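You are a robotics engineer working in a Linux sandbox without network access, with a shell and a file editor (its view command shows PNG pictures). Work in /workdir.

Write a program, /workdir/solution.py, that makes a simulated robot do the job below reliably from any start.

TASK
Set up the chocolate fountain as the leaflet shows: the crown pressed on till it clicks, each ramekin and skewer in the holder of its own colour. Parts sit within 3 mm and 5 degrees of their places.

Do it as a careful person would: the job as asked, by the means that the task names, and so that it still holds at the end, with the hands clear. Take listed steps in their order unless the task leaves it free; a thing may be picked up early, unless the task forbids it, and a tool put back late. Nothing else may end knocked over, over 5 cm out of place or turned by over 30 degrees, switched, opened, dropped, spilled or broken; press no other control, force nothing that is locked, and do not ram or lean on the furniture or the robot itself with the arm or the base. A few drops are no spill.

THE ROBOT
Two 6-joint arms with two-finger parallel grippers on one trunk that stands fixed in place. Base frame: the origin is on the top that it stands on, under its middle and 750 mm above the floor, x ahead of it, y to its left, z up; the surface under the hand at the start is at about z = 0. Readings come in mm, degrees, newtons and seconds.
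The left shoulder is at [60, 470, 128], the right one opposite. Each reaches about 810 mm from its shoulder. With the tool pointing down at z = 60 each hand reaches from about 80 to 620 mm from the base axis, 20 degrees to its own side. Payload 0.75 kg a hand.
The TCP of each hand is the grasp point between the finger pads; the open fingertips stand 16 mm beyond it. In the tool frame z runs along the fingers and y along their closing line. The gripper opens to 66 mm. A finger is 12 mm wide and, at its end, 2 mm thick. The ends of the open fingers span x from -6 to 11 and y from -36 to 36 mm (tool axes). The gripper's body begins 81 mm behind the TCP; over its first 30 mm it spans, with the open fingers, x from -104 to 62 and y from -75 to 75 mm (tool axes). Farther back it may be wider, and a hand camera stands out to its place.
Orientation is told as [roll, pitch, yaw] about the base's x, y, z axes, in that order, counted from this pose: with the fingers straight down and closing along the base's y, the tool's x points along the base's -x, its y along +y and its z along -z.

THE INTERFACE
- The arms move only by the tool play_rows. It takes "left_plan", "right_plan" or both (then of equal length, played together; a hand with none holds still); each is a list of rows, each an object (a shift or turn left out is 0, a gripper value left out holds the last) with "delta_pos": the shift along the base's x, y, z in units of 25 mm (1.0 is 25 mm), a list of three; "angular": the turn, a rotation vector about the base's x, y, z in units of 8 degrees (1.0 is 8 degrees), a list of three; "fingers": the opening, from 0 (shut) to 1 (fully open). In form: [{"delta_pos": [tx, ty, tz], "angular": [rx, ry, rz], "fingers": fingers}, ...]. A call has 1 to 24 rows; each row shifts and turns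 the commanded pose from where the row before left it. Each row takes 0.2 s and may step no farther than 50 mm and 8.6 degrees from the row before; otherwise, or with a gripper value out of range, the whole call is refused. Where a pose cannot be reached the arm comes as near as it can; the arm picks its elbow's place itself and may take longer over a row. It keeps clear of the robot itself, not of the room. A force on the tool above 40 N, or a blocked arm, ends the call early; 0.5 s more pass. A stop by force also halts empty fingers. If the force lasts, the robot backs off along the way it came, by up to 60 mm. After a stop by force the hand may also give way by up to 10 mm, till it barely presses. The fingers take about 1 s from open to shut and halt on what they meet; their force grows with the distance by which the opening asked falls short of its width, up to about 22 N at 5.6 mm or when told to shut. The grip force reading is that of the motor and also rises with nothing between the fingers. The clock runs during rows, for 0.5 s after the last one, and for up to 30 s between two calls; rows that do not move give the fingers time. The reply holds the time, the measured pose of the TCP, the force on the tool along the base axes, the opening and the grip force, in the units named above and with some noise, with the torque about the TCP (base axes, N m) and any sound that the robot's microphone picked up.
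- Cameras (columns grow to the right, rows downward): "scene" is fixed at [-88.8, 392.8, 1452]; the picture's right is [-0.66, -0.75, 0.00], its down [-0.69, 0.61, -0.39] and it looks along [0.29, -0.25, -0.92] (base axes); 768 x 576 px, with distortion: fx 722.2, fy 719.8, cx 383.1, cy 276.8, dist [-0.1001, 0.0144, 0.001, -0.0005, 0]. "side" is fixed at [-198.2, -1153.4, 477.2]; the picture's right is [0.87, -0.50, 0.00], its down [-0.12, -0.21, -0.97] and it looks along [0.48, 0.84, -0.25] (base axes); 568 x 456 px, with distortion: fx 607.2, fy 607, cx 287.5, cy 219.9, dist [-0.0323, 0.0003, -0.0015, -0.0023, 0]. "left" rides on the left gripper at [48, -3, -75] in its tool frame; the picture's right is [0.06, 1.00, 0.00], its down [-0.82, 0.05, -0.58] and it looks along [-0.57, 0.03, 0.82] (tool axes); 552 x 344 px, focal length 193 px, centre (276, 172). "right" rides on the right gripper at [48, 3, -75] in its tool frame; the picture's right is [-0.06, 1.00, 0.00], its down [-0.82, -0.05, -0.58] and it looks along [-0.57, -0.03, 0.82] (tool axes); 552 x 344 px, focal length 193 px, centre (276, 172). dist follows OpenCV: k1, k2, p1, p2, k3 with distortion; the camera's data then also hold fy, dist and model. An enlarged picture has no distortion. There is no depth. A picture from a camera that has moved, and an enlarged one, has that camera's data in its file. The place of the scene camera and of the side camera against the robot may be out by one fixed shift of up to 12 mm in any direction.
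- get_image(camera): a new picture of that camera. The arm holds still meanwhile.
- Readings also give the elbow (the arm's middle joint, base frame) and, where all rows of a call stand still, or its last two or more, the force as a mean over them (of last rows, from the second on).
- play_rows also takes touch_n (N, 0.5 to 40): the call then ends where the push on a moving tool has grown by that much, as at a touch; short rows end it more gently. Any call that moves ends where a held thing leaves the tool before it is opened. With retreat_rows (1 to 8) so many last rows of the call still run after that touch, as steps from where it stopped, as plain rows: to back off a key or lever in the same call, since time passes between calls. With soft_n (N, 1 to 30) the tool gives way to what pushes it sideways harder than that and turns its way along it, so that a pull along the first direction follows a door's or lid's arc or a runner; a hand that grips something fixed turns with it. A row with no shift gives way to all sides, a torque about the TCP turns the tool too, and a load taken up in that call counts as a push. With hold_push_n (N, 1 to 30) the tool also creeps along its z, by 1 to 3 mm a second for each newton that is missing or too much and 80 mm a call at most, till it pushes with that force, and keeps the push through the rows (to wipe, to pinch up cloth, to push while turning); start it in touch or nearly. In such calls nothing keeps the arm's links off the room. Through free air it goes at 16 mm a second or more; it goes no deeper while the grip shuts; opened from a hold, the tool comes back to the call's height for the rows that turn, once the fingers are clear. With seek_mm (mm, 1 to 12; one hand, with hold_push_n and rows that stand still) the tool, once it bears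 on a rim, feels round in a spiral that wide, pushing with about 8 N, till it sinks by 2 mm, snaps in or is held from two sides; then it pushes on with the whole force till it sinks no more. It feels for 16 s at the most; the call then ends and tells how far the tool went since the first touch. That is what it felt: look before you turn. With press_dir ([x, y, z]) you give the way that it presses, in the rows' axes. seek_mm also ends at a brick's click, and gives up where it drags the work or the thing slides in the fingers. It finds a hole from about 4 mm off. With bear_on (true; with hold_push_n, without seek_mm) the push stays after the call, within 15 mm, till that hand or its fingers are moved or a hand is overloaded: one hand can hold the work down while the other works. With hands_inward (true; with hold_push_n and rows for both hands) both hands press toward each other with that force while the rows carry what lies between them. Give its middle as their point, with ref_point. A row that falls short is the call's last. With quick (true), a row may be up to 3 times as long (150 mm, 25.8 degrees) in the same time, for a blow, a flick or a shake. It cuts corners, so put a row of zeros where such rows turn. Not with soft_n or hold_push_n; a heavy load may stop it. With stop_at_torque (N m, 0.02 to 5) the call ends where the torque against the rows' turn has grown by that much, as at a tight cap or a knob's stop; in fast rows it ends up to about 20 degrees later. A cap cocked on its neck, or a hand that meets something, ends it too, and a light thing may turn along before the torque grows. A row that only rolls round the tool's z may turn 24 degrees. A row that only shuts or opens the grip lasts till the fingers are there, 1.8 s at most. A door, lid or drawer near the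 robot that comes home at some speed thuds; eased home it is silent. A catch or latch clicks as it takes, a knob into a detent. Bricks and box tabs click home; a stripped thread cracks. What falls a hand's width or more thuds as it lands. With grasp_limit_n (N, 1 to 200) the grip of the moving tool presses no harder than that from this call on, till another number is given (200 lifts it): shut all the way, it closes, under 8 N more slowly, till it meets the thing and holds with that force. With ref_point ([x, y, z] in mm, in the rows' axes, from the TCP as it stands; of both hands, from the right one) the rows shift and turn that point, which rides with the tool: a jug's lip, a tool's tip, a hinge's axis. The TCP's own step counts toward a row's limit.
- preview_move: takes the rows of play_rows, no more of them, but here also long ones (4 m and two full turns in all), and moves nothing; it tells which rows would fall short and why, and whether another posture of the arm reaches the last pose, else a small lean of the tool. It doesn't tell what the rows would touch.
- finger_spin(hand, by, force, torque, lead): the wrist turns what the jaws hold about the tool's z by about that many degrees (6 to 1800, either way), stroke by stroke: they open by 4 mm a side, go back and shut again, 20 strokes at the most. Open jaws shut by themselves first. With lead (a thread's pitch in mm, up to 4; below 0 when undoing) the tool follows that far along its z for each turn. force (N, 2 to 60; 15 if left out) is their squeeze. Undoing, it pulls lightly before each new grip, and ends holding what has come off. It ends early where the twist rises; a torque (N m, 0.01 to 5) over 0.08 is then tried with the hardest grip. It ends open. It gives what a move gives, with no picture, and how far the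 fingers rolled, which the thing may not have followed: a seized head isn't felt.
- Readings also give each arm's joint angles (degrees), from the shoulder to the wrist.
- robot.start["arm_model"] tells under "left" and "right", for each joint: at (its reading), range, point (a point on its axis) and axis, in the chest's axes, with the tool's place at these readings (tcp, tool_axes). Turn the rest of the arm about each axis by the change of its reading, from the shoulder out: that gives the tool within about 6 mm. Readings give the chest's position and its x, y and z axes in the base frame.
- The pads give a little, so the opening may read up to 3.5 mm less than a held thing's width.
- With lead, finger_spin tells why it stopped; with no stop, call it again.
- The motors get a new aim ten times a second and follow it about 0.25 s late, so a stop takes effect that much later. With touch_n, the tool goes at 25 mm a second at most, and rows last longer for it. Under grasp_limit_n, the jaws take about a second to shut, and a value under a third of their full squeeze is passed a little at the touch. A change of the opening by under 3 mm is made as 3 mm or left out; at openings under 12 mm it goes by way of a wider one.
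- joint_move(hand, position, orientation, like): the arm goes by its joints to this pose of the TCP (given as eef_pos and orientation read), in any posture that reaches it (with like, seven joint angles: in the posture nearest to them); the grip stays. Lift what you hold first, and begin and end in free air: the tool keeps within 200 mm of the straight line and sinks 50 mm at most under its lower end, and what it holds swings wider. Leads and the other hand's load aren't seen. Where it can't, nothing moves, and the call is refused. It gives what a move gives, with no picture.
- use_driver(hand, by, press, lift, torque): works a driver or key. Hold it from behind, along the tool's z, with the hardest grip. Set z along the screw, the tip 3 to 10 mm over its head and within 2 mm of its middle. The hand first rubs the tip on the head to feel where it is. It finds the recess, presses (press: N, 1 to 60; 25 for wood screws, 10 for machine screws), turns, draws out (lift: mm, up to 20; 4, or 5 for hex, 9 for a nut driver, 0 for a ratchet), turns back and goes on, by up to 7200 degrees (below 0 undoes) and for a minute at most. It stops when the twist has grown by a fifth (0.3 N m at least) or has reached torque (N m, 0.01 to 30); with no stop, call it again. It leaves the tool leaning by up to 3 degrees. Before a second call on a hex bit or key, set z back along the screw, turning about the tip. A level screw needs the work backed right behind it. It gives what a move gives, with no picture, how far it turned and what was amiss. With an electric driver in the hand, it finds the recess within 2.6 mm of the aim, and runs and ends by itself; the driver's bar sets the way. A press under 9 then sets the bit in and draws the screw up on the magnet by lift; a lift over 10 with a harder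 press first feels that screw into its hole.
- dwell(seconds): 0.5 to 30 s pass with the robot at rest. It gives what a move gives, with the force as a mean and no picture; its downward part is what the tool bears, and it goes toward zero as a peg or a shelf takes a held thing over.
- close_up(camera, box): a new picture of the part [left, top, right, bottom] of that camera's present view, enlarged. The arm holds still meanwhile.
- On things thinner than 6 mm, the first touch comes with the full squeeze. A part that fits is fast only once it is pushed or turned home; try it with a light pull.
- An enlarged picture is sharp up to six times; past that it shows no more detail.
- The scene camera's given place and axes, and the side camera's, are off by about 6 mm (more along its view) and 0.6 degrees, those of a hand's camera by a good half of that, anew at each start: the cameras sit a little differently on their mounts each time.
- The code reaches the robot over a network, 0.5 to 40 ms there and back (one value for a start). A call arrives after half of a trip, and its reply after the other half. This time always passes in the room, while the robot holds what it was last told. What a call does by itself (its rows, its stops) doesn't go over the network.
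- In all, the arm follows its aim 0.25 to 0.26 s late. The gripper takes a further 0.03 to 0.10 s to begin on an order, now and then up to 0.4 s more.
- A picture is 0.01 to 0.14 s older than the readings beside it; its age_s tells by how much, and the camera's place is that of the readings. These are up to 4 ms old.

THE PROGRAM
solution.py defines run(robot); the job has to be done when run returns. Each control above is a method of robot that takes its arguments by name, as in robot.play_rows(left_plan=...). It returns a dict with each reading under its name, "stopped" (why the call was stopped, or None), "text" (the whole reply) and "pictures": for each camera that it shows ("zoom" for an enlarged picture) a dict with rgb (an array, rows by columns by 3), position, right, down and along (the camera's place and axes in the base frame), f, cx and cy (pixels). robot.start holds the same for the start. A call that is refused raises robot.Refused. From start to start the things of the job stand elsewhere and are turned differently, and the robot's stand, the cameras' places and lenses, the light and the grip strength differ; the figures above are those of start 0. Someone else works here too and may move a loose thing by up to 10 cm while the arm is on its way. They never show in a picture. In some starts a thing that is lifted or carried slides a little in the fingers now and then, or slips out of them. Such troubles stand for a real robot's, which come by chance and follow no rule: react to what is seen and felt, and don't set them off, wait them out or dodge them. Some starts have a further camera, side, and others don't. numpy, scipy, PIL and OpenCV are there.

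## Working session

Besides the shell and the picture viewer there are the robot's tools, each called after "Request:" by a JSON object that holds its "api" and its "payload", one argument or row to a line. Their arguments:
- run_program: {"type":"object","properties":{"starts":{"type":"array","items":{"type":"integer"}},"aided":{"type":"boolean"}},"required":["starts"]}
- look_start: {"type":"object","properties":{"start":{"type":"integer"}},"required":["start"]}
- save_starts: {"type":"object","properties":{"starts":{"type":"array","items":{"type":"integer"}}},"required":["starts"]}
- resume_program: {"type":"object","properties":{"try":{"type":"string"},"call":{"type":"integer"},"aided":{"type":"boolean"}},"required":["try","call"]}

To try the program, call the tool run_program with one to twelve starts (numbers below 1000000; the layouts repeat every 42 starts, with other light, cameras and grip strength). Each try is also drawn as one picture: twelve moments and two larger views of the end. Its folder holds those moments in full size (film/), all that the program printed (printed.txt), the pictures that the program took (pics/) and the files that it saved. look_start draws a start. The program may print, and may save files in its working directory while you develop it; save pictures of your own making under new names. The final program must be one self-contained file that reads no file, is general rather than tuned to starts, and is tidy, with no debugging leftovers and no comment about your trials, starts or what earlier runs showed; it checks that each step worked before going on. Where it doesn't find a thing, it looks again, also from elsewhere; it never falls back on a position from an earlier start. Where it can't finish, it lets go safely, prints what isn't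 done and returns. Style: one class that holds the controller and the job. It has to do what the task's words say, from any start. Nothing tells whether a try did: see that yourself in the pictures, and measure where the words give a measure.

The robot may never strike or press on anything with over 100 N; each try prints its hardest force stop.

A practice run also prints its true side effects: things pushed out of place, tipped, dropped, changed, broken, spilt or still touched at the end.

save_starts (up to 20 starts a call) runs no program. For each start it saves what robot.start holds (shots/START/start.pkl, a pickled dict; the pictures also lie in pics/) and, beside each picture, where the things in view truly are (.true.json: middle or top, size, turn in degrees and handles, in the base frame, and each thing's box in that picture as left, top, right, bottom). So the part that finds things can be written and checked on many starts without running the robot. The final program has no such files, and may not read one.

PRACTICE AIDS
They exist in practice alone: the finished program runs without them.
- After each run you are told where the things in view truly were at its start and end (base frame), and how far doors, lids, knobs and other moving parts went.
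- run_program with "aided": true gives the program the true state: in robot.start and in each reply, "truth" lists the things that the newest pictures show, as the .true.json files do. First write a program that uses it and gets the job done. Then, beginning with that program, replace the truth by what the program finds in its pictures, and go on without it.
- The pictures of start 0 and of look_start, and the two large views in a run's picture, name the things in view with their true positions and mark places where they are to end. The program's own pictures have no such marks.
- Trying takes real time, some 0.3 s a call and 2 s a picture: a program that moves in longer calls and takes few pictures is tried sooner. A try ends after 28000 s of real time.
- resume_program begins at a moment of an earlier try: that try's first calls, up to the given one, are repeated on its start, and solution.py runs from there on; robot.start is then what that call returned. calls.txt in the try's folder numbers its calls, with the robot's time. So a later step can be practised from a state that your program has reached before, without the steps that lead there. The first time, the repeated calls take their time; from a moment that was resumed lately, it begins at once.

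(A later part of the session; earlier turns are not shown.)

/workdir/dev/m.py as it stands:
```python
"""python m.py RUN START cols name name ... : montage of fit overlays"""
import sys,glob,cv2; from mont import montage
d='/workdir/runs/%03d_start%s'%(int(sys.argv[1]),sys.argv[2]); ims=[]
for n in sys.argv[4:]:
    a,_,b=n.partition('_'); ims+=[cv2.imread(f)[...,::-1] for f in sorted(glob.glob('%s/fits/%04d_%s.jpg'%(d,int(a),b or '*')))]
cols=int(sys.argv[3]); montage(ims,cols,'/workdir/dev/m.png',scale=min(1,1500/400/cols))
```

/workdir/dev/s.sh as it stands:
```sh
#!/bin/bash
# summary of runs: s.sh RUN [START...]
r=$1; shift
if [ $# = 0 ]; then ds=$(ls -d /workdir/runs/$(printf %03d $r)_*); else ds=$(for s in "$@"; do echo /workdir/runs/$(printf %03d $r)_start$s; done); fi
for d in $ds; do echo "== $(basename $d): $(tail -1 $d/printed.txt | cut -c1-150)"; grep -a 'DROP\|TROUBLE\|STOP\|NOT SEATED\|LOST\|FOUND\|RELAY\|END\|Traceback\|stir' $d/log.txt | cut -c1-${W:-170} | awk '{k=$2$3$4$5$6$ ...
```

Request:
{"api": "run_program", "payload": {
  "starts": [14,17,19,21,22,10]
}}

```text
start 14: the program ran to its end; ended at 1217 s after 744 calls; force stops 0; side effects: none; picture: runs/021_start14/film.png
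truly, at the start (base frame, mm): fountain base middle [397.0, 21.0, 54.0], turned -90.0 degrees; fountain basin middle [456.0, 258.0, 32.0], turned -90.0 degrees; auger middle [497.0, 393.0, 95.0], turned -90.0 degrees; fountain tower middle [410.0, -179.0, 77.0], turned -90.0 degrees; large tier middle [274.0, 371.0, 27.0], turned 168.0 degrees; medium tier middle [289.0, 238.0, 25.0], turned 1.0 degrees; small tier middle [410.0, -267.0, 24.0], turned -90.0 degrees; strawberry ramekin middle [326.0, -196.0, 34.0], turned -104.0 degrees; sponge ramekin middle [265.0, -382.0, 34.0], turned -65.0 degrees; marshmallow ramekin middle [247.0, -230.0, 34.0], turned 0.0 degrees; dipping skewer middle [505.0, -194.0, 88.0], turned -90.0 degrees; dipping skewer middle [502.0, -352.0, 88.0], turned -90.0 degrees; dipping skewer middle [502.0, -274.0, 88.0], turned -90.0 degrees; dipping skewer middle [505.0, -158.0, 88.0], turned -90.0 degrees; dipping skewer middle [506.0, -312.0, 88.0], turned -90.0 degrees; dipping skewer middle [505.0, -236.0, 88.0], turned -90.0 degrees
truly, at the end (base frame, mm): fountain base middle [404.0, 10.0, 54.0], turned -91.0 degrees; fountain basin middle [405.0, 9.0, 98.0], turned 126.0 degrees; auger middle [404.0, 10.0, 153.0], turned -115.0 degrees; fountain tower middle [404.0, 9.0, 147.0], turned -51.0 degrees; large tier middle [405.0, 9.0, 136.0], turned 129.0 degrees; medium tier middle [385.0, 64.0, 124.0], turned 22.0 degrees; small tier middle [410.0, -267.0, 24.0], turned -90.0 degrees; strawberry ramekin middle [330.0, 86.0, 46.0], turned -107.0 degrees; sponge ramekin middle [299.0, 13.0, 46.0], turned -46.0 degrees; marshmallow ramekin middle [328.0, -61.0, 46.0], turned -32.0 degrees; dipping skewer middle [505.0, -193.0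, 88.0], turned -90.0 degrees; dipping skewer middle [502.0, -352.0, 88.0], turned -90.0 degrees; dipping skewer middle [502.0, -275.0, 88.0], turned -90.0 degrees; dipping skewer middle [505.0, -159.0, 88.0], turned -90.0 degrees; dipping skewer middle [507.0, -312.0, 88.0], turned -90.0 degrees; dipping skewer middle [505.0, -237.0, 88.0], turned -90.0 degrees
Not in place: medium tier, small tier, crown, skewer, skewer, skewer, skewer, skewer, skewer - the medium tier is not where it was

start 17: the program ran to its end; ended at 1150 s after 836 calls; force stops 0; side effects: none; picture: runs/021_start17/film.png
truly, at the start (base frame, mm): fountain base middle [297.0, 71.0, 54.0], turned -90.0 degrees; fountain basin middle [356.0, 308.0, 32.0], turned -90.0 degrees; auger middle [397.0, 443.0, 95.0], turned -90.0 degrees; fountain tower middle [310.0, -129.0, 77.0], turned -90.0 degrees; large tier middle [252.0, 481.0, 27.0], turned 66.0 degrees; medium tier middle [167.0, 346.0, 25.0], turned 179.0 degrees; small tier middle [280.0, -204.0, 24.0], turned 94.0 degrees; strawberry ramekin middle [218.0, -124.0, 34.0], turned -90.0 degrees; sponge ramekin middle [126.0, -201.0, 28.0], turned -43.0 degrees; marshmallow ramekin middle [164.0, -312.0, 34.0], turned -9.0 degrees; dipping skewer middle [405.0, -143.0, 88.0], turned -90.0 degrees; dipping skewer middle [402.0, -302.0, 88.0], turned -90.0 degrees; dipping skewer middle [402.0, -224.0, 88.0], turned -90.0 degrees; dipping skewer middle [405.0, -108.0, 88.0], turned -90.0 degrees; dipping skewer middle [406.0, -261.0, 88.0], turned -90.0 degrees; dipping skewer middle [405.0, -186.0, 88.0], turned -90.0 degrees
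truly, at the end (base frame, mm): fountain base middle [297.0, 71.0, 54.0], turned -90.0 degrees; fountain basin middle [298.0, 71.0, 98.0], turned -137.0 degrees; auger middle [297.0, 70.0, 153.0], turned 21.0 degrees; fountain tower middle [297.0, 70.0, 147.0], turned -136.0 degrees; large tier middle [297.0, 70.0, 136.0], turned 121.0 degrees; medium tier middle [297.0, 70.0, 165.0], turned -107.0 degrees; small tier middle [296.0, 70.0, 191.0], turned 89.0 degrees; strawberry ramekin middle [221.0, 143.0, 46.0], turned 1.0 degrees; sponge ramekin middle [192.0, 70.0, 46.0], turned -90.0 degrees; marshmallow ramekin middle [222.0, -2.0, 46.0], turned -90.0 degrees; dipping skewer middle [308.0, 192.0, 88.0], turned 20.0 degrees; dipping skewer middle [348.0, 183.0, 88.0], turned 16.0 degrees; dipping skewer middle [386.0, 156.0, 88.0], turned 28.0 degrees; dipping skewer middle [385.0, -10.0, 88.0], turned -122.0 degrees; dipping skewer middle [346.0, -36.0, 88.0], turned -71.0 degrees; dipping skewer middle [307.0, -46.0, 88.0], turned -90.0 degrees
The fountain is set up.

start 19: the program ran to its end; ended at 863 s after 617 calls; force stops 0; side effects: none; picture: runs/021_start19/film.png
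truly, at the start (base frame, mm): fountain base middle [397.0, 71.0, 54.0], turned -90.0 degrees; fountain basin middle [456.0, 308.0, 32.0], turned -90.0 degrees; auger middle [497.0, 443.0, 95.0], turned -90.0 degrees; fountain tower middle [425.0, -133.0, 77.0], turned -86.0 degrees; large tier middle [357.0, 426.0, 27.0], turned -90.0 degrees; medium tier middle [273.0, 270.0, 25.0], turned 3.0 degrees; small tier middle [410.0, -217.0, 24.0], turned -90.0 degrees; strawberry ramekin middle [323.0, -315.0, 34.0], turned 49.0 degrees; sponge ramekin middle [207.0, -249.0, 27.0], turned 82.0 degrees; marshmallow ramekin middle [319.0, -198.0, 34.0], turned 99.0 degrees; dipping skewer middle [505.0, -143.0, 88.0], turned -90.0 degrees; dipping skewer middle [502.0, -302.0, 88.0], turned -90.0 degrees; dipping skewer middle [502.0, -224.0, 88.0], turned -90.0 degrees; dipping skewer middle [505.0, -108.0, 88.0], turned -90.0 degrees; dipping skewer middle [506.0, -261.0, 88.0], turned -90.0 degrees; dipping skewer middle [505.0, -186.0, 88.0], turned -90.0 degrees
truly, at the end (base frame, mm): fountain base middle [397.0, 72.0, 54.0], turned -90.0 degrees; fountain basin middle [396.0, 70.0, 98.0], turned -117.0 degrees; auger middle [397.0, 71.0, 153.0], turned -130.0 degrees; fountain tower middle [397.0, 70.0, 147.0], turned -67.0 degrees; large tier middle [396.0, 70.0, 136.0], turned -128.0 degrees; medium tier middle [396.0, 71.0, 165.0], turned -5.0 degrees; small tier middle [396.0, 70.0, 191.0], turned 40.0 degrees; strawberry ramekin middle [322.0, 145.0, 46.0], turned -59.0 degrees; sponge ramekin middle [291.0, 72.0, 46.0], turned -71.0 degrees; marshmallow ramekin middle [322.0, 0.0, 46.0], turned 90.0 degrees; dipping skewer middle [404.0, 192.0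, 88.0], turned 20.0 degrees; dipping skewer middle [447.0, 182.0, 88.0], turned 29.0 degrees; dipping skewer middle [481.0, 156.0, 88.0], turned 40.0 degrees; dipping skewer middle [485.0, -9.0, 88.0], turned -121.0 degrees; dipping skewer middle [445.0, -40.0, 88.0], turned -90.0 degrees; dipping skewer middle [404.0, -49.0, 88.0], turned -100.0 degrees
The fountain is set up.

start 21: the program ran to its end; ended at 1819 s after 1282 calls; force stops 0; side effects: none; picture: runs/021_start21/film.png
truly, at the start (base frame, mm): fountain base middle [382.0, 35.0, 54.0], turned -89.0 degrees; fountain basin middle [437.0, 273.0, 32.0], turned -89.0 degrees; auger middle [475.0, 409.0, 95.0], turned -89.0 degrees; fountain tower middle [390.0, -171.0, 77.0], turned -45.0 degrees; large tier middle [261.0, 445.0, 24.0], turned 100.0 degrees; medium tier middle [295.0, 262.0, 25.0], turned -172.0 degrees; small tier middle [401.0, -252.0, 24.0], turned -89.0 degrees; strawberry ramekin middle [252.0, -190.0, 34.0], turned -30.0 degrees; sponge ramekin middle [195.0, -345.0, 27.0], turned -89.0 degrees; marshmallow ramekin middle [318.0, -375.0, 34.0], turned 57.0 degrees; dipping skewer middle [494.0, -177.0, 88.0], turned -89.0 degrees; dipping skewer middle [494.0, -336.0, 88.0], turned -89.0 degrees; dipping skewer middle [493.0, -258.0, 88.0], turned -89.0 degrees; dipping skewer middle [493.0, -142.0, 88.0], turned -89.0 degrees; dipping skewer middle [498.0, -295.0, 88.0], turned -89.0 degrees; dipping skewer middle [495.0, -220.0, 88.0], turned -89.0 degrees
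truly, at the end (base frame, mm): fountain base middle [383.0, 36.0, 54.0], turned -89.0 degrees; fountain basin middle [384.0, 35.0, 98.0], turned -107.0 degrees; auger middle [383.0, 36.0, 153.0], turned -128.0 degrees; fountain tower middle [385.0, 35.0, 147.0], turned -53.0 degrees; large tier middle [385.0, 35.0, 136.0], turned 21.0 degrees; medium tier middle [385.0, 36.0, 165.0], turned 179.0 degrees; small tier middle [385.0, 35.0, 191.0], turned -26.0 degrees; strawberry ramekin middle [307.0, 107.0, 46.0], turned 10.0 degrees; sponge ramekin middle [278.0, 34.0, 46.0], turned -156.0 degrees; marshmallow ramekin middle [310.0, -38.0, 46.0], turned 99.0 degrees; dipping skewer middle [387.0, 153.0, 88.0], turned 20.0 degrees; dipping skewer middle [470.0, -43.0, 88.0], turned 90.0 degrees; dipping skewer middle [467.0, 119.0, 88.0], turned 28.0 degrees; dipping skewer middle [454.0, -69.0, 30.0], turned -1.0 degrees; dipping skewer middle [433.0, -73.0, 88.0], turned -88.0 degrees; dipping skewer middle [392.0, -86.0, 88.0], turned 59.0 degrees
Not in place: skewer - the skewer can't be found

start 22: the program ran to its end; ended at 2081 s after 1721 calls; force stops 3, the hardest at 43 N; side effects: none; picture: runs/021_start22/film.png
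truly, at the start (base frame, mm): fountain base middle [347.0, 71.0, 54.0], turned -90.0 degrees; fountain basin middle [406.0, 308.0, 32.0], turned -90.0 degrees; auger middle [447.0, 443.0, 95.0], turned -90.0 degrees; fountain tower middle [344.0, -114.0, 77.0], turned -2.0 degrees; large tier middle [301.0, 503.0, 24.0], turned 135.0 degrees; medium tier middle [255.0, 283.0, 25.0], turned -90.0 degrees; small tier middle [360.0, -217.0, 24.0], turned -90.0 degrees; strawberry ramekin middle [268.0, -124.0, 34.0], turned -90.0 degrees; sponge ramekin middle [268.0, -212.0, 34.0], turned -90.0 degrees; marshmallow ramekin middle [241.0, -284.0, 34.0], turned 13.0 degrees; dipping skewer middle [455.0, -144.0, 88.0], turned -90.0 degrees; dipping skewer middle [452.0, -302.0, 88.0], turned -90.0 degrees; dipping skewer middle [452.0, -224.0, 88.0], turned -90.0 degrees; dipping skewer middle [455.0, -108.0, 88.0], turned -90.0 degrees; dipping skewer middle [456.0, -262.0, 88.0], turned -90.0 degrees; dipping skewer middle [455.0, -186.0, 88.0], turned -90.0 degrees
truly, at the end (base frame, mm): fountain base middle [347.0, 72.0, 54.0], turned -90.0 degrees; fountain basin middle [348.0, 72.0, 98.0], turned -121.0 degrees; auger middle [348.0, 71.0, 153.0], turned -143.0 degrees; fountain tower middle [349.0, 72.0, 147.0], turned 8.0 degrees; large tier middle [350.0, 72.0, 136.0], turned 54.0 degrees; medium tier middle [349.0, 72.0, 165.0], turned -100.0 degrees; small tier middle [349.0, 72.0, 191.0], turned -4.0 degrees; strawberry ramekin middle [273.0, 145.0, 46.0], turned -100.0 degrees; sponge ramekin middle [243.0, 72.0, 46.0], turned -93.0 degrees; marshmallow ramekin middle [272.0, -1.0, 46.0], turned 42.0 degrees; dipping skewer middle [357.0, 188.0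, 88.0], turned 40.0 degrees; dipping skewer middle [400.0, 180.0, 88.0], turned -68.0 degrees; dipping skewer middle [435.0, -15.0, 88.0], turned -10.0 degrees; dipping skewer middle [496.0, -124.0, 6.0], turned 1.0 degrees; dipping skewer middle [395.0, -36.0, 88.0], turned 170.0 degrees; dipping skewer middle [353.0, -47.0, 88.0], turned -180.0 degrees
Not in place: skewer - no grip suits the skewer

start 10: the program ran to its end; ended at 840 s after 603 calls; force stops 0; side effects: none; picture: runs/021_start10/film.png
truly, at the start (base frame, mm): fountain base middle [347.0, 71.0, 54.0], turned -90.0 degrees; fountain basin middle [406.0, 308.0, 32.0], turned -90.0 degrees; auger middle [447.0, 443.0, 95.0], turned -90.0 degrees; fountain tower middle [360.0, -129.0, 77.0], turned -90.0 degrees; large tier middle [285.0, 459.0, 27.0], turned -6.0 degrees; medium tier middle [273.0, 309.0, 25.0], turned 92.0 degrees; small tier middle [486.0, -383.0, 12.0], turned 50.0 degrees; strawberry ramekin middle [208.0, -123.0, 34.0], turned -148.0 degrees; sponge ramekin middle [268.0, -212.0, 34.0], turned -90.0 degrees; marshmallow ramekin middle [212.0, -300.0, 34.0], turned 167.0 degrees; dipping skewer middle [455.0, -144.0, 88.0], turned -90.0 degrees; dipping skewer middle [452.0, -302.0, 88.0], turned -90.0 degrees; dipping skewer middle [452.0, -224.0, 88.0], turned -90.0 degrees; dipping skewer middle [455.0, -108.0, 88.0], turned -90.0 degrees; dipping skewer middle [456.0, -262.0, 88.0], turned -90.0 degrees; dipping skewer middle [455.0, -186.0, 88.0], turned -90.0 degrees
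truly, at the end (base frame, mm): fountain base middle [347.0, 71.0, 54.0], turned -90.0 degrees; fountain basin middle [348.0, 70.0, 98.0], turned -109.0 degrees; auger middle [347.0, 70.0, 153.0], turned -140.0 degrees; fountain tower middle [347.0, 70.0, 147.0], turned -82.0 degrees; large tier middle [348.0, 70.0, 136.0], turned -57.0 degrees; medium tier middle [347.0, 70.0, 165.0], turned 82.0 degrees; small tier middle [347.0, 70.0, 191.0], turned 59.0 degrees; strawberry ramekin middle [272.0, 143.0, 46.0], turned -128.0 degrees; sponge ramekin middle [243.0, 71.0, 46.0], turned -90.0 degrees; marshmallow ramekin middle [272.0, -2.0, 46.0], turned -173.0 degrees; dipping skewer middle [355.0, 191.0, 88.0], turned 37.0 degrees; dipping skewer middle [397.0, 180.0, 88.0], turned 23.0 degrees; dipping skewer middle [432.0, 155.0, 88.0], turned 40.0 degrees; dipping skewer middle [435.0, -15.0, 88.0], turned -121.0 degrees; dipping skewer middle [395.0, -38.0, 88.0], turned -70.0 degrees; dipping skewer middle [352.0, -48.0, 88.0], turned -101.0 degrees
The fountain is set up.
```

```bash
cd /workdir/dev; H=50 W=150 ./s.sh 21 14 19 10 17 | grep -v ' stir \|let go for\|LOST'; grep -a "  new " ../runs/021_start14/log.txt | head -8 | cut -c1-200; ls ../runs/021_start14/fits/*_9.jpg | tr '\n' ' '
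```

```text
== 021_start14: Not in place: medium tier, small tier, crown, skewer, skewer, skewer, skewer, skewer, skewer - the medium tier is not where it was
 104 DROP ramekin [ 303.2 -104.2   70. ] t0.2
 118 FOUND ramekin [ 213.8 -128.    49.6] t166.6 2
 118   RELAY ('right', 125, 14.8) [183.6   0.3  27. ] t90.0 27.8s
 209 DROP basin [449.4 122.8 103.5] t0.7
 223 FOUND basin [474.  239.3  72.9] t67.6 None
 223   RELAY None None 1.8s
 223   RELAY None None 2.0s
 225 TROUBLE RuntimeError('the basin is not where it was') < install fetch close_in aim_at
 236 FOUND basin [474.6 294.2  72.6] t67.7 None
 236   RELAY None None 2.1s
 238 TROUBLE RuntimeError('the basin is not where it was') < install fetch close_in aim_at
 251 FOUND basin [454.4 135.2  50.9] t46.8 None
 297 DROP auger [398.   12.7 160.3] t0.3
 311 FOUND auger [399.   16.8  81.1] t0.1 None
 321 TROUBLE RuntimeError('the tower has slipped') < install fetch lift look_in_hand check_grip
 325 DROP tower [436.9 -66.6 273. ] t32.3
 344 FOUND tower [440.5 -93.8  56.7] t43.0 None
 344   RELAY ('left', 15, 6.2) [145. 215.   0.] t0.0 22.3s
 348 TROUBLE RuntimeError('no room for the fingers at the tower') < install fetch close_in aim_at
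 366 FOUND tower [438.9 -93.4  59.6] t41.8 None
 366   RELAY ('left', 20, 9.3) [145. 215.   0.] t0.0 19.8s
 370 TROUBLE RuntimeError('no room for the fingers at the tower') < install fetch close_in aim_at
 380   RELAY ('left', 25, 10.6) [145. 215.   0.] t0.0 18.8s
 451 DROP large tier [319.1 320.9  90.6] t0.5
 465 FOUND large tier [318.1 320.1  19. ] t6.8 None
 506 DROP medium tier [378.   53.4 255.5] t0.3
 520 FOUND medium tier [386.   61.4 127.9] t111.3 None
 520   RELAY None None 9.2s
 520   RELAY None None 8.6s
 534 TROUBLE RuntimeError('the grip on the medium tier failed') < install fetch close_in
 549 FOUND medium tier [387.2  47.1 140. ] t111.7 None
 553 TROUBLE RuntimeError('no room for the fingers at the medium tier') < install fetch close_in aim_at
== 021_start19: The fountain is set up.
  78 TROUBLE RuntimeError('something has been moved') < install fetch close_in aim_at
  89 FOUND ramekin [ 331.4 -262.6   11.9] t0.4 0
 617 END 1073s cpu 80s mem 607MB
== 021_start10: The fountain is set up.
 603 END 1007s cpu 68s mem 608MB
== 021_start17: The fountain is set up.
 112 DROP ramekin [220.3 121.5 123.7] t0.3
 126 FOUND ramekin [220.3 121.2  30.3] t0.6 0
 126 NOT SEATED ramekin [ -1.5 -22.8   6.3] t0.6
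 161 DROP ramekin [ 204.3 -212.2   75.7] t0.5
 173 FOUND ramekin [ 210.4 -220.3   18.7] t19.2 2
 211 DROP basin [354.9 211.3  97.7] t0.3
 225 FOUND basin [370.9 319.3  73.1] t67.8 None
 225   RELAY None None 1.0s
 225   RELAY None None 0.9s
 228 TROUBLE RuntimeError('the basin is not where it was') < install fetch close_in aim_at
 241 FOUND basin [355.2 209.3  37.6] t35.7 None
 277 DROP auger [279.5 106.8 141.1] t0.3
 292 FOUND auger [152.1 262.3  21.9] t88.9 None
 295 TROUBLE RuntimeError('no room for the fingers at the auger') < install fetch close_in aim_at
 345 DROP tower [ 300.4 -104.5  151. ] t2.1
 360 FOUND tower [ 299.6 -106.1   12. ] t0.2 None
 405 DROP large tier [301.9 425.4  98.3] t0.7
 419 FOUND large tier [302.4 420.5  17.4] t0.1 None
 428 STOP stopped in row 5 (left hand): the held thing left the tool; the commanded pose is now the measured one
 428 TROUBLE RuntimeError('the arm was stopped: stopped in row 5 (left hand): the held thing left the tool; the commanded pose is now the measured one
 438 FOUND large tier [302.2 418.1  15.4] t0.1 None
 541 DROP crown [325.2 -88.1 222.2] t11.9
 555 FOUND crown [330.3 -86.5  12. ] t0.6 None
 836 END 1459s cpu 168s mem 575MB
 117   new [[222, -129, 0], [252, -237, 12], [662, 627, 0], [622, 633, 0], [715, 636, 0], [487, 625, 0]]
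 222   new [[473, 270, 12], [489, 158, 12], [610, 630, 0], [729, 631, 0], [92, 485, 0], [335, 671, 0]]
 235   new [[473, 270, 12], [487, 158, 12], [729, 633, 0], [49, 523, 0], [590, 632, 0], [-20, 445, 0]]
 249   new [[473, 270, 12], [489, 158, 12], [597, 631, 0], [706, 630, 0], [99, 485, 0], [334, 671, 0]]
 338   new [[476, -67, 34], [428, -190, 12], [382, 90, 118], [729, 633, 0], [39, 529, 0], [618, 627, 0]]
 360   new [[475, -65, 44], [428, -190, 12], [385, 90, 118], [531, 632, 0], [650, 629, 0], [323, 669, 0]]
 464   new [[271, 373, 12], [322, 310, 12], [573, 629, 0], [729, 628, 0], [45, 528, 0], [652, 631, 0]]
 518   new [[292, 234, 12], [399, 82, 100], [729, 633, 0], [496, 627, 0], [566, 627, 0], [639, 630, 0]]
../runs/021_start14/fits/0117_9.jpg ../runs/021_start14/fits/0222_9.jpg ../runs/021_start14/fits/0235_9.jpg ../runs/021_start14/fits/0249_9.jpg ../runs/021_start14/fits/0338_9.jpg ../runs/021_start14/fits/0360_9.jpg ../runs/021_start14/fits/0464_9.jpg ../runs/021_start14/fits/0518_9.jpg ../runs/021_start14/fits/0565_9.jpg ../runs/021_start14/fits/0582_9.jpg ../runs/021_start14/fits/0599_9.jpg ../runs/021_start14/fits/0618_9.jpg ../runs/021_start14/fits/0658_9.jpg ../runs/021_start14/fits/0675_9.jpg ../runs/021_start14/fits/0728_9.jpg 
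```

```bash
cd /workdir/dev; python - <<'E'
import cv2,numpy as np,glob
f=['../runs/021_start14/fits/0222_9.jpg','../runs/021_start14/fits/0518_9.jpg']
f+=[sorted(glob.glob('../runs/021_start21/fits/*_9.jpg'))[-1],sorted(glob.glob('../runs/021_start22/fits/*_9.jpg'))[-1]]
I=[cv2.imread(x) for x in f]; cv2.imwrite('a.png',np.vstack([np.hstack(I[:2]),np.hstack(I[2:])]))
E
H=120 W=130 ./s.sh 21 21 22 | grep -v ' stir \|let go for\|LOST' | awk '{k=$2$3$4$5$6$7$8; c[k]++; if(c[k]<4||$2=="FOUND"||$2=="DROP")print}' | head -90
```

```text
== 021_start21: Not in place: skewer - the skewer can't be found
 382 DROP skewer [482.9 -77.7  83.6] t0.8
 401 FOUND skewer [ 458.7 -135.3   22.2] t84.7 3
 401 TROUBLE RuntimeError('no grip suits the skewer') < install fetch
 463 DROP skewer [396.9 -85.   77.4] t0.3
 544 FOUND skewer [419.8 -61.   24.1] t19.0 5
 545 NOT SEATED skewer [22.2 23.5  0.1] t19.0
 568 TROUBLE RuntimeError("the skewer's tip doesn't show") < install place sight_tip
 635 DROP skewer [ 432.  -180.7  131.5] t10.5
 654 FOUND skewer [ 489.5 -273.8  106.6] t139.0 3
 656 TROUBLE RuntimeError('the skewer is not where it was') < install fetch close_in aim_at
 674 DROP skewer [438.7 -71.   76.7] t0.2
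 693 FOUND skewer [ 490.1 -312.3  103.5] t137.0 1
 695 TROUBLE RuntimeError('the skewer is not where it was') < install fetch close_in aim_at
 713 DROP skewer [ 385.6 -135.4  138.5] t10.7
 732 FOUND skewer [ 424.2 -156.7   18.6] t90.1 2
 788 FOUND skewer [441.8 -74.1  24. ] t3.4 4
 803 FOUND skewer [ 306.2 -165.2   18.2] t90.1 3
 814 TROUBLE RuntimeError("the fingers don't get round the skewer") < install fetch close_in
 836 FOUND skewer [ 310.7 -164.1   12.9] t71.2 3
 844 TROUBLE RuntimeError('the grip on the skewer failed') < install fetch close_in
 868 FOUND skewer [445.6 -50.2 113.2] t19.7 3
 871 TROUBLE RuntimeError('the skewer is not where it was') < install fetch close_in aim_at
 893 FOUND skewer [ 296.4 -171.1   13.2] t70.5 3
 896 TROUBLE RuntimeError('no room for the fingers at the skewer') < install fetch close_in aim_at
 931 TROUBLE RuntimeError('the skewer sticks') < install fetch lift
 999 TROUBLE RuntimeError("the skewer's tip doesn't show") < install place sight_tip
1098 TROUBLE RuntimeError("the skewer can't be found") < install find_again
1198 FOUND skewer [ 41.3 638.8 121.6] t159.8 1
1198 TROUBLE RuntimeError('no grip suits the skewer') < install fetch
1278 TROUBLE RuntimeError("the skewer can't be found") < install find_again
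1282 END 2385s cpu 457s mem 602MB
== 021_start22: Not in place: skewer - no grip suits the skewer
 323 STOP stopped in row 5 (right hand): the held thing left the tool; the commanded pose is now the measured one
 323 TROUBLE RuntimeError('the arm was stopped: stopped in row 5 (right hand): the held thing left the tool; the commanded pose is
 333 FOUND small tier [ 363.7 -216.    12.7] t0.7 None
 422 DROP skewer [ 459.  -102.5   66.6] t2.5
 458 FOUND skewer [257.   88.6 193.5] t175.3 3
 486 DROP skewer [334.8 -42.6 112.3] t1.7
 503 FOUND skewer [490.8  46.9  60.8] t110.2 0
 510 TROUBLE RuntimeError('no room for the fingers at the skewer') < install fetch close_in aim_at
 529 DROP skewer [374.3 -67.3  74.9] t0.4
 545 FOUND skewer [389.3 -80.3  11.9] t32.2 5
 569 DROP skewer [ 421.2 -161.6   88. ] t2.0
 587 FOUND skewer [ 425.6 -156.5   88.3] t6.6 2
 612 DROP skewer [397.3 -36.8  76.7] t0.5
 631 FOUND skewer [333.1  -2.5  25.1] t86.2 4
 635 TROUBLE RuntimeError('no room for the fingers at the skewer') < install fetch close_in aim_at
 656 DROP skewer [ 412.7 -190.1   87.7] t0.6
 677 FOUND skewer [371.6 -79.5  68.3] t108.1 1
 684 STOP stopped in row 6 (right hand): the force on the tool passed its limit at 43 N (the readings are from after the stop); th
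 684 TROUBLE RuntimeError('the arm was stopped: stopped in row 6 (right hand): the force on the tool passed its limit at 43 N (the
 702 FOUND skewer [381.4 -66.1  80. ] t105.8 2
 721 FOUND skewer [386.5 -80.3  31.2] t25.7 3
 790 FOUND skewer [394.9 -83.7  31.3] t44.3 2
 810 FOUND skewer [374.8 -68.6  57.4] t90.5 2
 829 FOUND skewer [394.6 -83.7  30.6] t44.6 2
 856 FOUND skewer [ 435.9 -147.3   24.2] t28.5 3
 873 STOP stopped in row 3 (right hand): the force on the tool passed its limit at 40 N (the readings are from after the stop); th
 873 TROUBLE RuntimeError('the arm was stopped: stopped in row 3 (right hand): the force on the tool passed its limit at 40 N (the
 892 FOUND skewer [411.4 -96.1  12.4] t35.3 2
 911 FOUND skewer [407.2 -94.2  11.7] t38.9 1
 932 FOUND skewer [406.1 -68.7 116.1] t126.8 2
 951 FOUND skewer [385.7 -86.5  12.5] t26.7 4
 970 FOUND skewer [406.5 -68.5 117.7] t127.6 2
 991 TROUBLE RuntimeError("the fingers don't get round the skewer") < install fetch close_in
1022 FOUND skewer [378.5 -65.2  65.4] t95.7 1
1033 STOP stopped in row 7 (right hand): the force on the tool passed its limit at 40 N (the readings are from after the stop); th
1051 FOUND skewer [383.8 -72.9  55.8] t89.8 5
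1072 FOUND skewer [428.4 -72.5 133.7] t146.6 1
1113 FOUND skewer [387.3 -85.2  11.7] t26.1 4
1135 FOUND skewer [ 465.6 -245.2   21.8] t17.3 3
1173 FOUND skewer [388.6 -84.   12.4] t30.3 4
1189 FOUND skewer [388.7 -81.7  25.7] t68.0 2
1211 TROUBLE RuntimeError("the fingers don't get round the skewer") < install fetch close_in
1229 FOUND skewer [404.3 -85.7 100.5] t126.9 1
1229 TROUBLE RuntimeError('no grip suits the skewer') < install fetch
1240 FOUND skewer [394.7 -85.3  96.7] t120.6 1
1251 FOUND skewer [378.  -90.2  67.2] t97.5 3
```

View /workdir/dev/a.png

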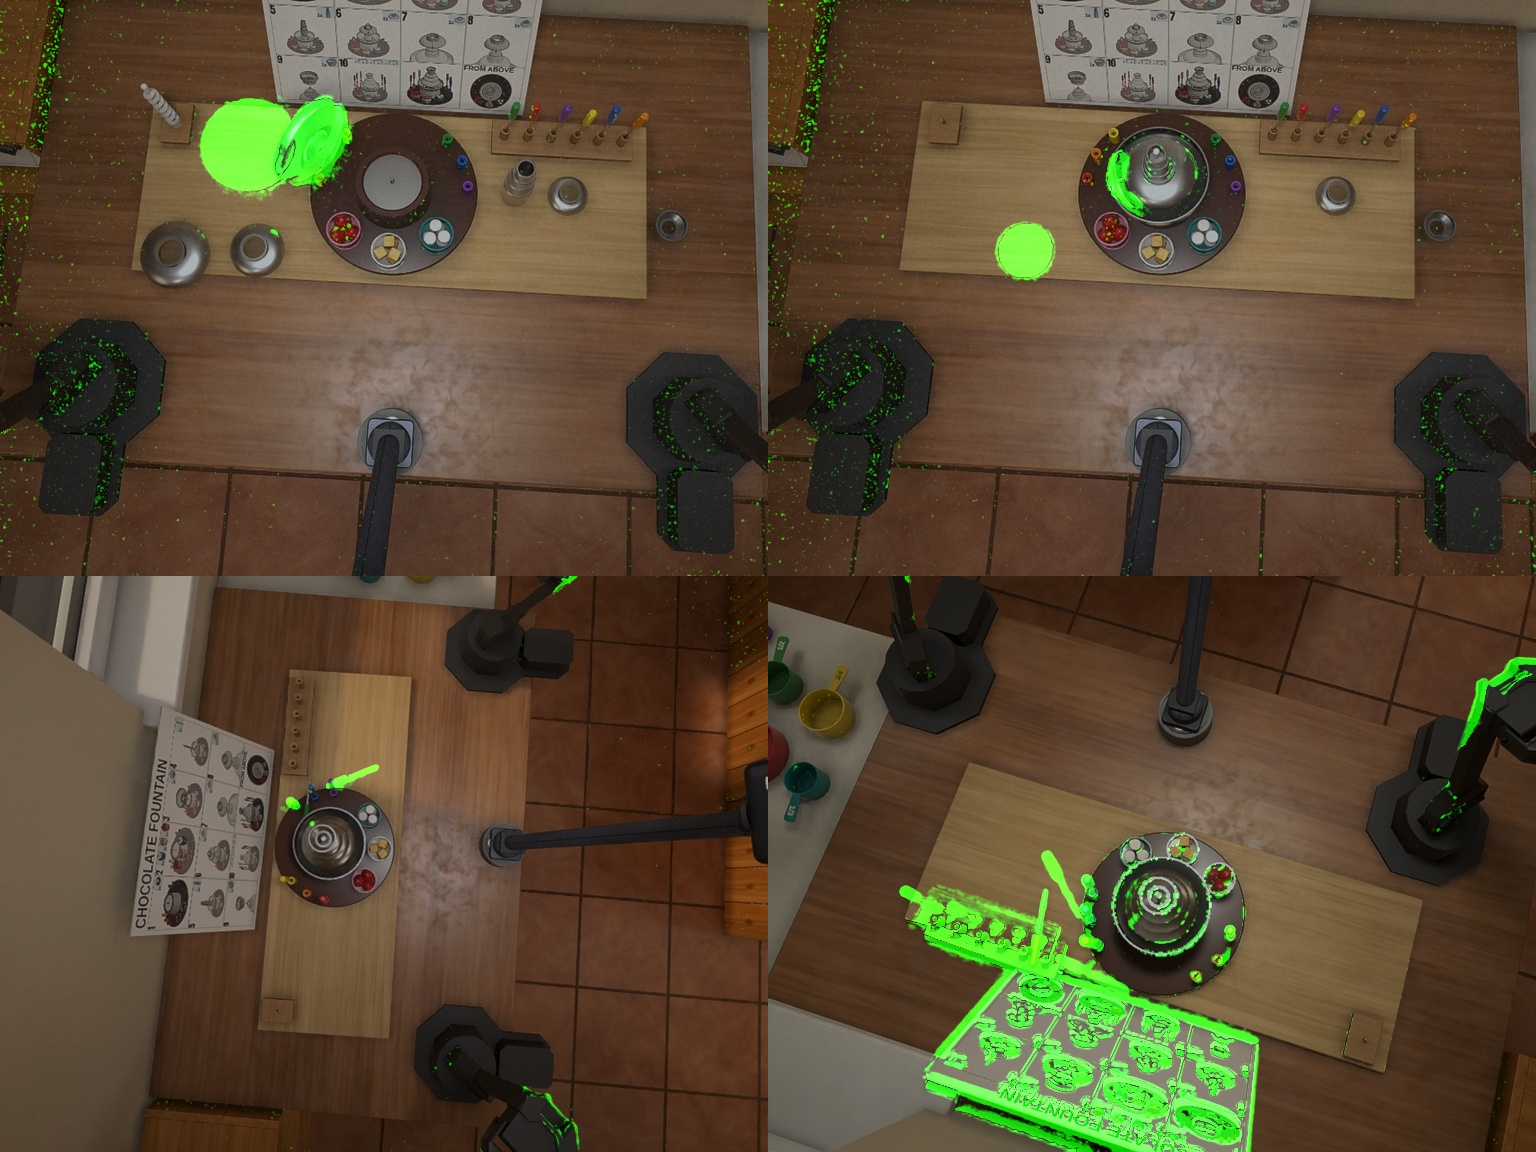

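```bash
cd /workdir/dev; grep -a "note\|genuine" ../runs/021_start14/log.txt ../runs/021_start17/log.txt -h | awk '$1>100' | cut -c1-110 | head -50; grep -a "note" ../runs/021_start21/log.txt ../runs/021_start22/log.txt -h | awk '$1>100' | cut -c1-100 | head -24; ls ../runs/021_start14/fits | grep "^022[34]\|^025[01]\|^052[0-9]\|^053" | tr '\n' ' '
```

```text
 117   not genuine ramekin 0.85 [320.9 -54.7  -2.1] t1.8 new 0.00
 118   note ramekin 0.84 [ 213.8 -128.    49.6] t166.6 slid 11.0 new 1.00
 223   not genuine basin 0.74 [548.7 319.1 103.8] t112.3 new 0.16
 223   note basin 0.73 [474.  239.3  72.9] t67.6 slid -4.0 new 0.95
 236   note basin 0.73 [474.6 294.2  72.6] t67.7 slid -4.0 new 0.73
 249   not genuine basin 0.71 [475.1 294.7  71.7] t67.7 new 0.74
 251   note basin 0.77 [454.4 135.2  50.9] t46.8 slid 2.0 new 1.00
 311   note auger 0.75 [399.   16.8  81.1] t0.1 slid 0.0 new 0.96
 344   note tower 0.66 [440.5 -93.8  56.7] t43.0 slid 24.0 new 1.00
 366   note tower 0.64 [438.9 -93.4  59.6] t41.8 slid 15.0 new 1.00
 465   note large tier 0.80 [318.1 320.1  19. ] t6.8 slid 2.0 new 1.00
 520   note medium tier 0.83 [386.   61.4 127.9] t111.3 slid -4.0 new 1.00
 549   note medium tier 0.80 [387.2  47.1 140. ] t111.7 slid 10.0 new 1.00
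 565   not genuine medium tier 0.78 [390.2  48.1 130.1] t111.7 new 1.00
 567   note medium tier 0.81 [374.9  43.  180.2] t111.7 slid 48.0 new 1.00
 584   not genuine medium tier 0.80 [389.2  47.8 133.6] t111.7 new 1.00
 586   not genuine medium tier 0.80 [429.1  56.2  50.2] t38.4 new 1.00
 586   not genuine medium tier 0.79 [430.6  51.1  66.8] t119.7 new 1.00
 588   not genuine medium tier 0.80 [389.2  47.8 133.6] t111.7 new 1.00
 588   not genuine medium tier 0.80 [429.1  56.2  50.2] t38.4 new 1.00
 588   not genuine medium tier 0.79 [430.6  51.1  66.8] t119.7 new 1.00
 588   not genuine medium tier 0.66 [384.2  45.7 148.2] t112.0 new 1.00
 588   note medium tier 0.60 [242.  228.   56.1] t81.4 slid 2.0 new 0.85
 601   not genuine medium tier 0.81 [389.5  47.8 132.5] t111.8 new 1.00
 601   not genuine medium tier 0.80 [389.   47.7 134. ] t111.6 new 1.00
 605   not genuine medium tier 0.81 [389.5  47.8 132.5] t111.8 new 1.00
 605   not genuine medium tier 0.80 [389.   47.7 134. ] t111.6 new 1.00
 605   not genuine medium tier 0.69 [437.5  49.4  68. ] t118.2 new 1.00
 605   note medium tier 0.67 [383.8  45.7 149.8] t111.9 slid 4.0 new 1.00
 618   not genuine medium tier 0.78 [390.6  48.2 129.1] t111.7 new 1.00
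 620   not genuine medium tier 0.80 [389.2  47.8 133.6] t111.7 new 1.00
 622   not genuine medium tier 0.77 [431.1  54.3  68.8] t115.3 new 1.00
 624   not genuine medium tier 0.80 [389.2  47.8 133.6] t111.7 new 1.00
 624   not genuine medium tier 0.77 [431.1  54.3  68.8] t115.3 new 1.00
 624   not genuine medium tier 0.67 [384.6  45.9 147. ] t112.0 new 1.00
 624   not genuine medium tier 0.59 [243.  272.2  52.9] t81.4 new 0.45
 624   not genuine medium tier 0.59 [242.5 240.8  53.9] t81.4 new 0.77
 624   not genuine medium tier 0.56 [268.2 265.7  59.4] t98.6 new 0.49
 624   not genuine medium tier 0.53 [449.4  44.7  64.6] t103.9 new 1.00
 642   not genuine medium tier 0.78 [367.8   5.7  51.7] t117.9 new 1.00
 642   not genuine medium tier 0.71 [369.2  -3.   50.6] t117.5 new 1.00
 643   not genuine medium tier 0.72 [368.1   3.   51. ] t118.1 new 1.00
 647   not genuine medium tier 0.78 [367.8   5.7  51.7] t117.9 new 1.00
 647   not genuine medium tier 0.72 [368.1   3.   51. ] t118.1 new 1.00
 647   not genuine medium tier 0.71 [369.2  -3.   50.6] t117.5 new 1.00
 647   not genuine medium tier 0.68 [499.1 630.8  29.5] t121.4 new 0.71
 647   not genuine medium tier 0.67 [498.1 629.6  31.6] t121.4 new 0.70
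 647   note medium tier 0.64 [480.3 597.1  38.5] t59.6 slid 7.0 new 0.74
 660   not genuine medium tier 0.81 [389.5  47.8 132.5] t111.8 new 1.00
 660   not genuine medium tier 0.80 [389.2  47.8 133.5] t111.6 new 1.00
 401   note skewer 0.68 [ 458.7 -135.3   22.2] t84.7 slid 0.0 new 1.00
 544   note skewer 0.90 [419.8 -61.   24.1] t19.0 slid 12.0 new 0.88
 654   note skewer 0.76 [ 489.5 -273.8  106.6] t139.0 slid -11.0 new 1.00
 693   note skewer 0.81 [ 490.1 -312.3  103.5] t137.0 slid 11.0 new 1.00
 732   note skewer 0.71 [ 424.2 -156.7   18.6] t90.1 slid 2.0 new 1.00
 788   note skewer 0.84 [441.8 -74.1  24. ] t3.4 slid 0.0 new 1.00
 803   note skewer 0.68 [ 306.2 -165.2   18.2] t90.1 slid 2.0 new 1.00
 836   note skewer 0.68 [ 310.7 -164.1   12.9] t71.2 slid 2.0 new 1.00
 868   note skewer 0.61 [445.6 -50.2 113.2] t19.7 slid 0.0 new 0.56
 893   note skewer 0.54 [ 296.4 -171.1   13.2] t70.5 slid 4.0 new 1.00
1198   note skewer 0.66 [ 41.3 638.8 121.6] t159.8 slid -2.0 new 1.00
 333   note small tier 0.84 [ 363.7 -216.    12.7] t0.7 slid -5.0 new 0.92
 458   note skewer 0.74 [257.   88.6 193.5] t175.3 slid 54.0 new 1.00
 503   note skewer 0.84 [490.8  46.9  60.8] t110.2 slid 14.0 new 1.00
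 545   note skewer 0.87 [389.3 -80.3  11.9] t32.2 slid 3.0 new 1.00
 587   note skewer 0.67 [ 425.6 -156.5   88.3] t6.6 slid 0.0 new 1.00
 631   note skewer 0.79 [333.1  -2.5  25.1] t86.2 slid 11.0 new 1.00
 677   note skewer 0.80 [371.6 -79.5  68.3] t108.1 slid 0.0 new 1.00
 702   note skewer 0.77 [381.4 -66.1  80. ] t105.8 slid 14.0 new 1.00
 721   note skewer 0.80 [386.5 -80.3  31.2] t25.7 slid 2.0 new 1.00
 790   note skewer 0.78 [394.9 -83.7  31.3] t44.3 slid -3.0 new 1.00
 810   note skewer 0.76 [374.8 -68.6  57.4] t90.5 slid 25.0 new 1.00
 829   note skewer 0.78 [394.6 -83.7  30.6] t44.6 slid -4.0 new 1.00
 856   note skewer 0.70 [ 435.9 -147.3   24.2] t28.5 slid 3.0 new 1.00
0223_0.jpg 0251_0.jpg 0520_0.jpg 0525_0.jpg 
```

```bash
cd /workdir/dev; python m.py 21 14 4 223_0 520_0 525_0 588_0; cp m.png a.png; python m.py 21 22 4 458_0 545_0 587_0 721_0; python -c "
import cv2,numpy as np
a,b=cv2.imread('a.png'),cv2.imread('m.png'); cv2.imwrite('m.png',np.vstack([a,b]))"
```

```text
(no output)
```

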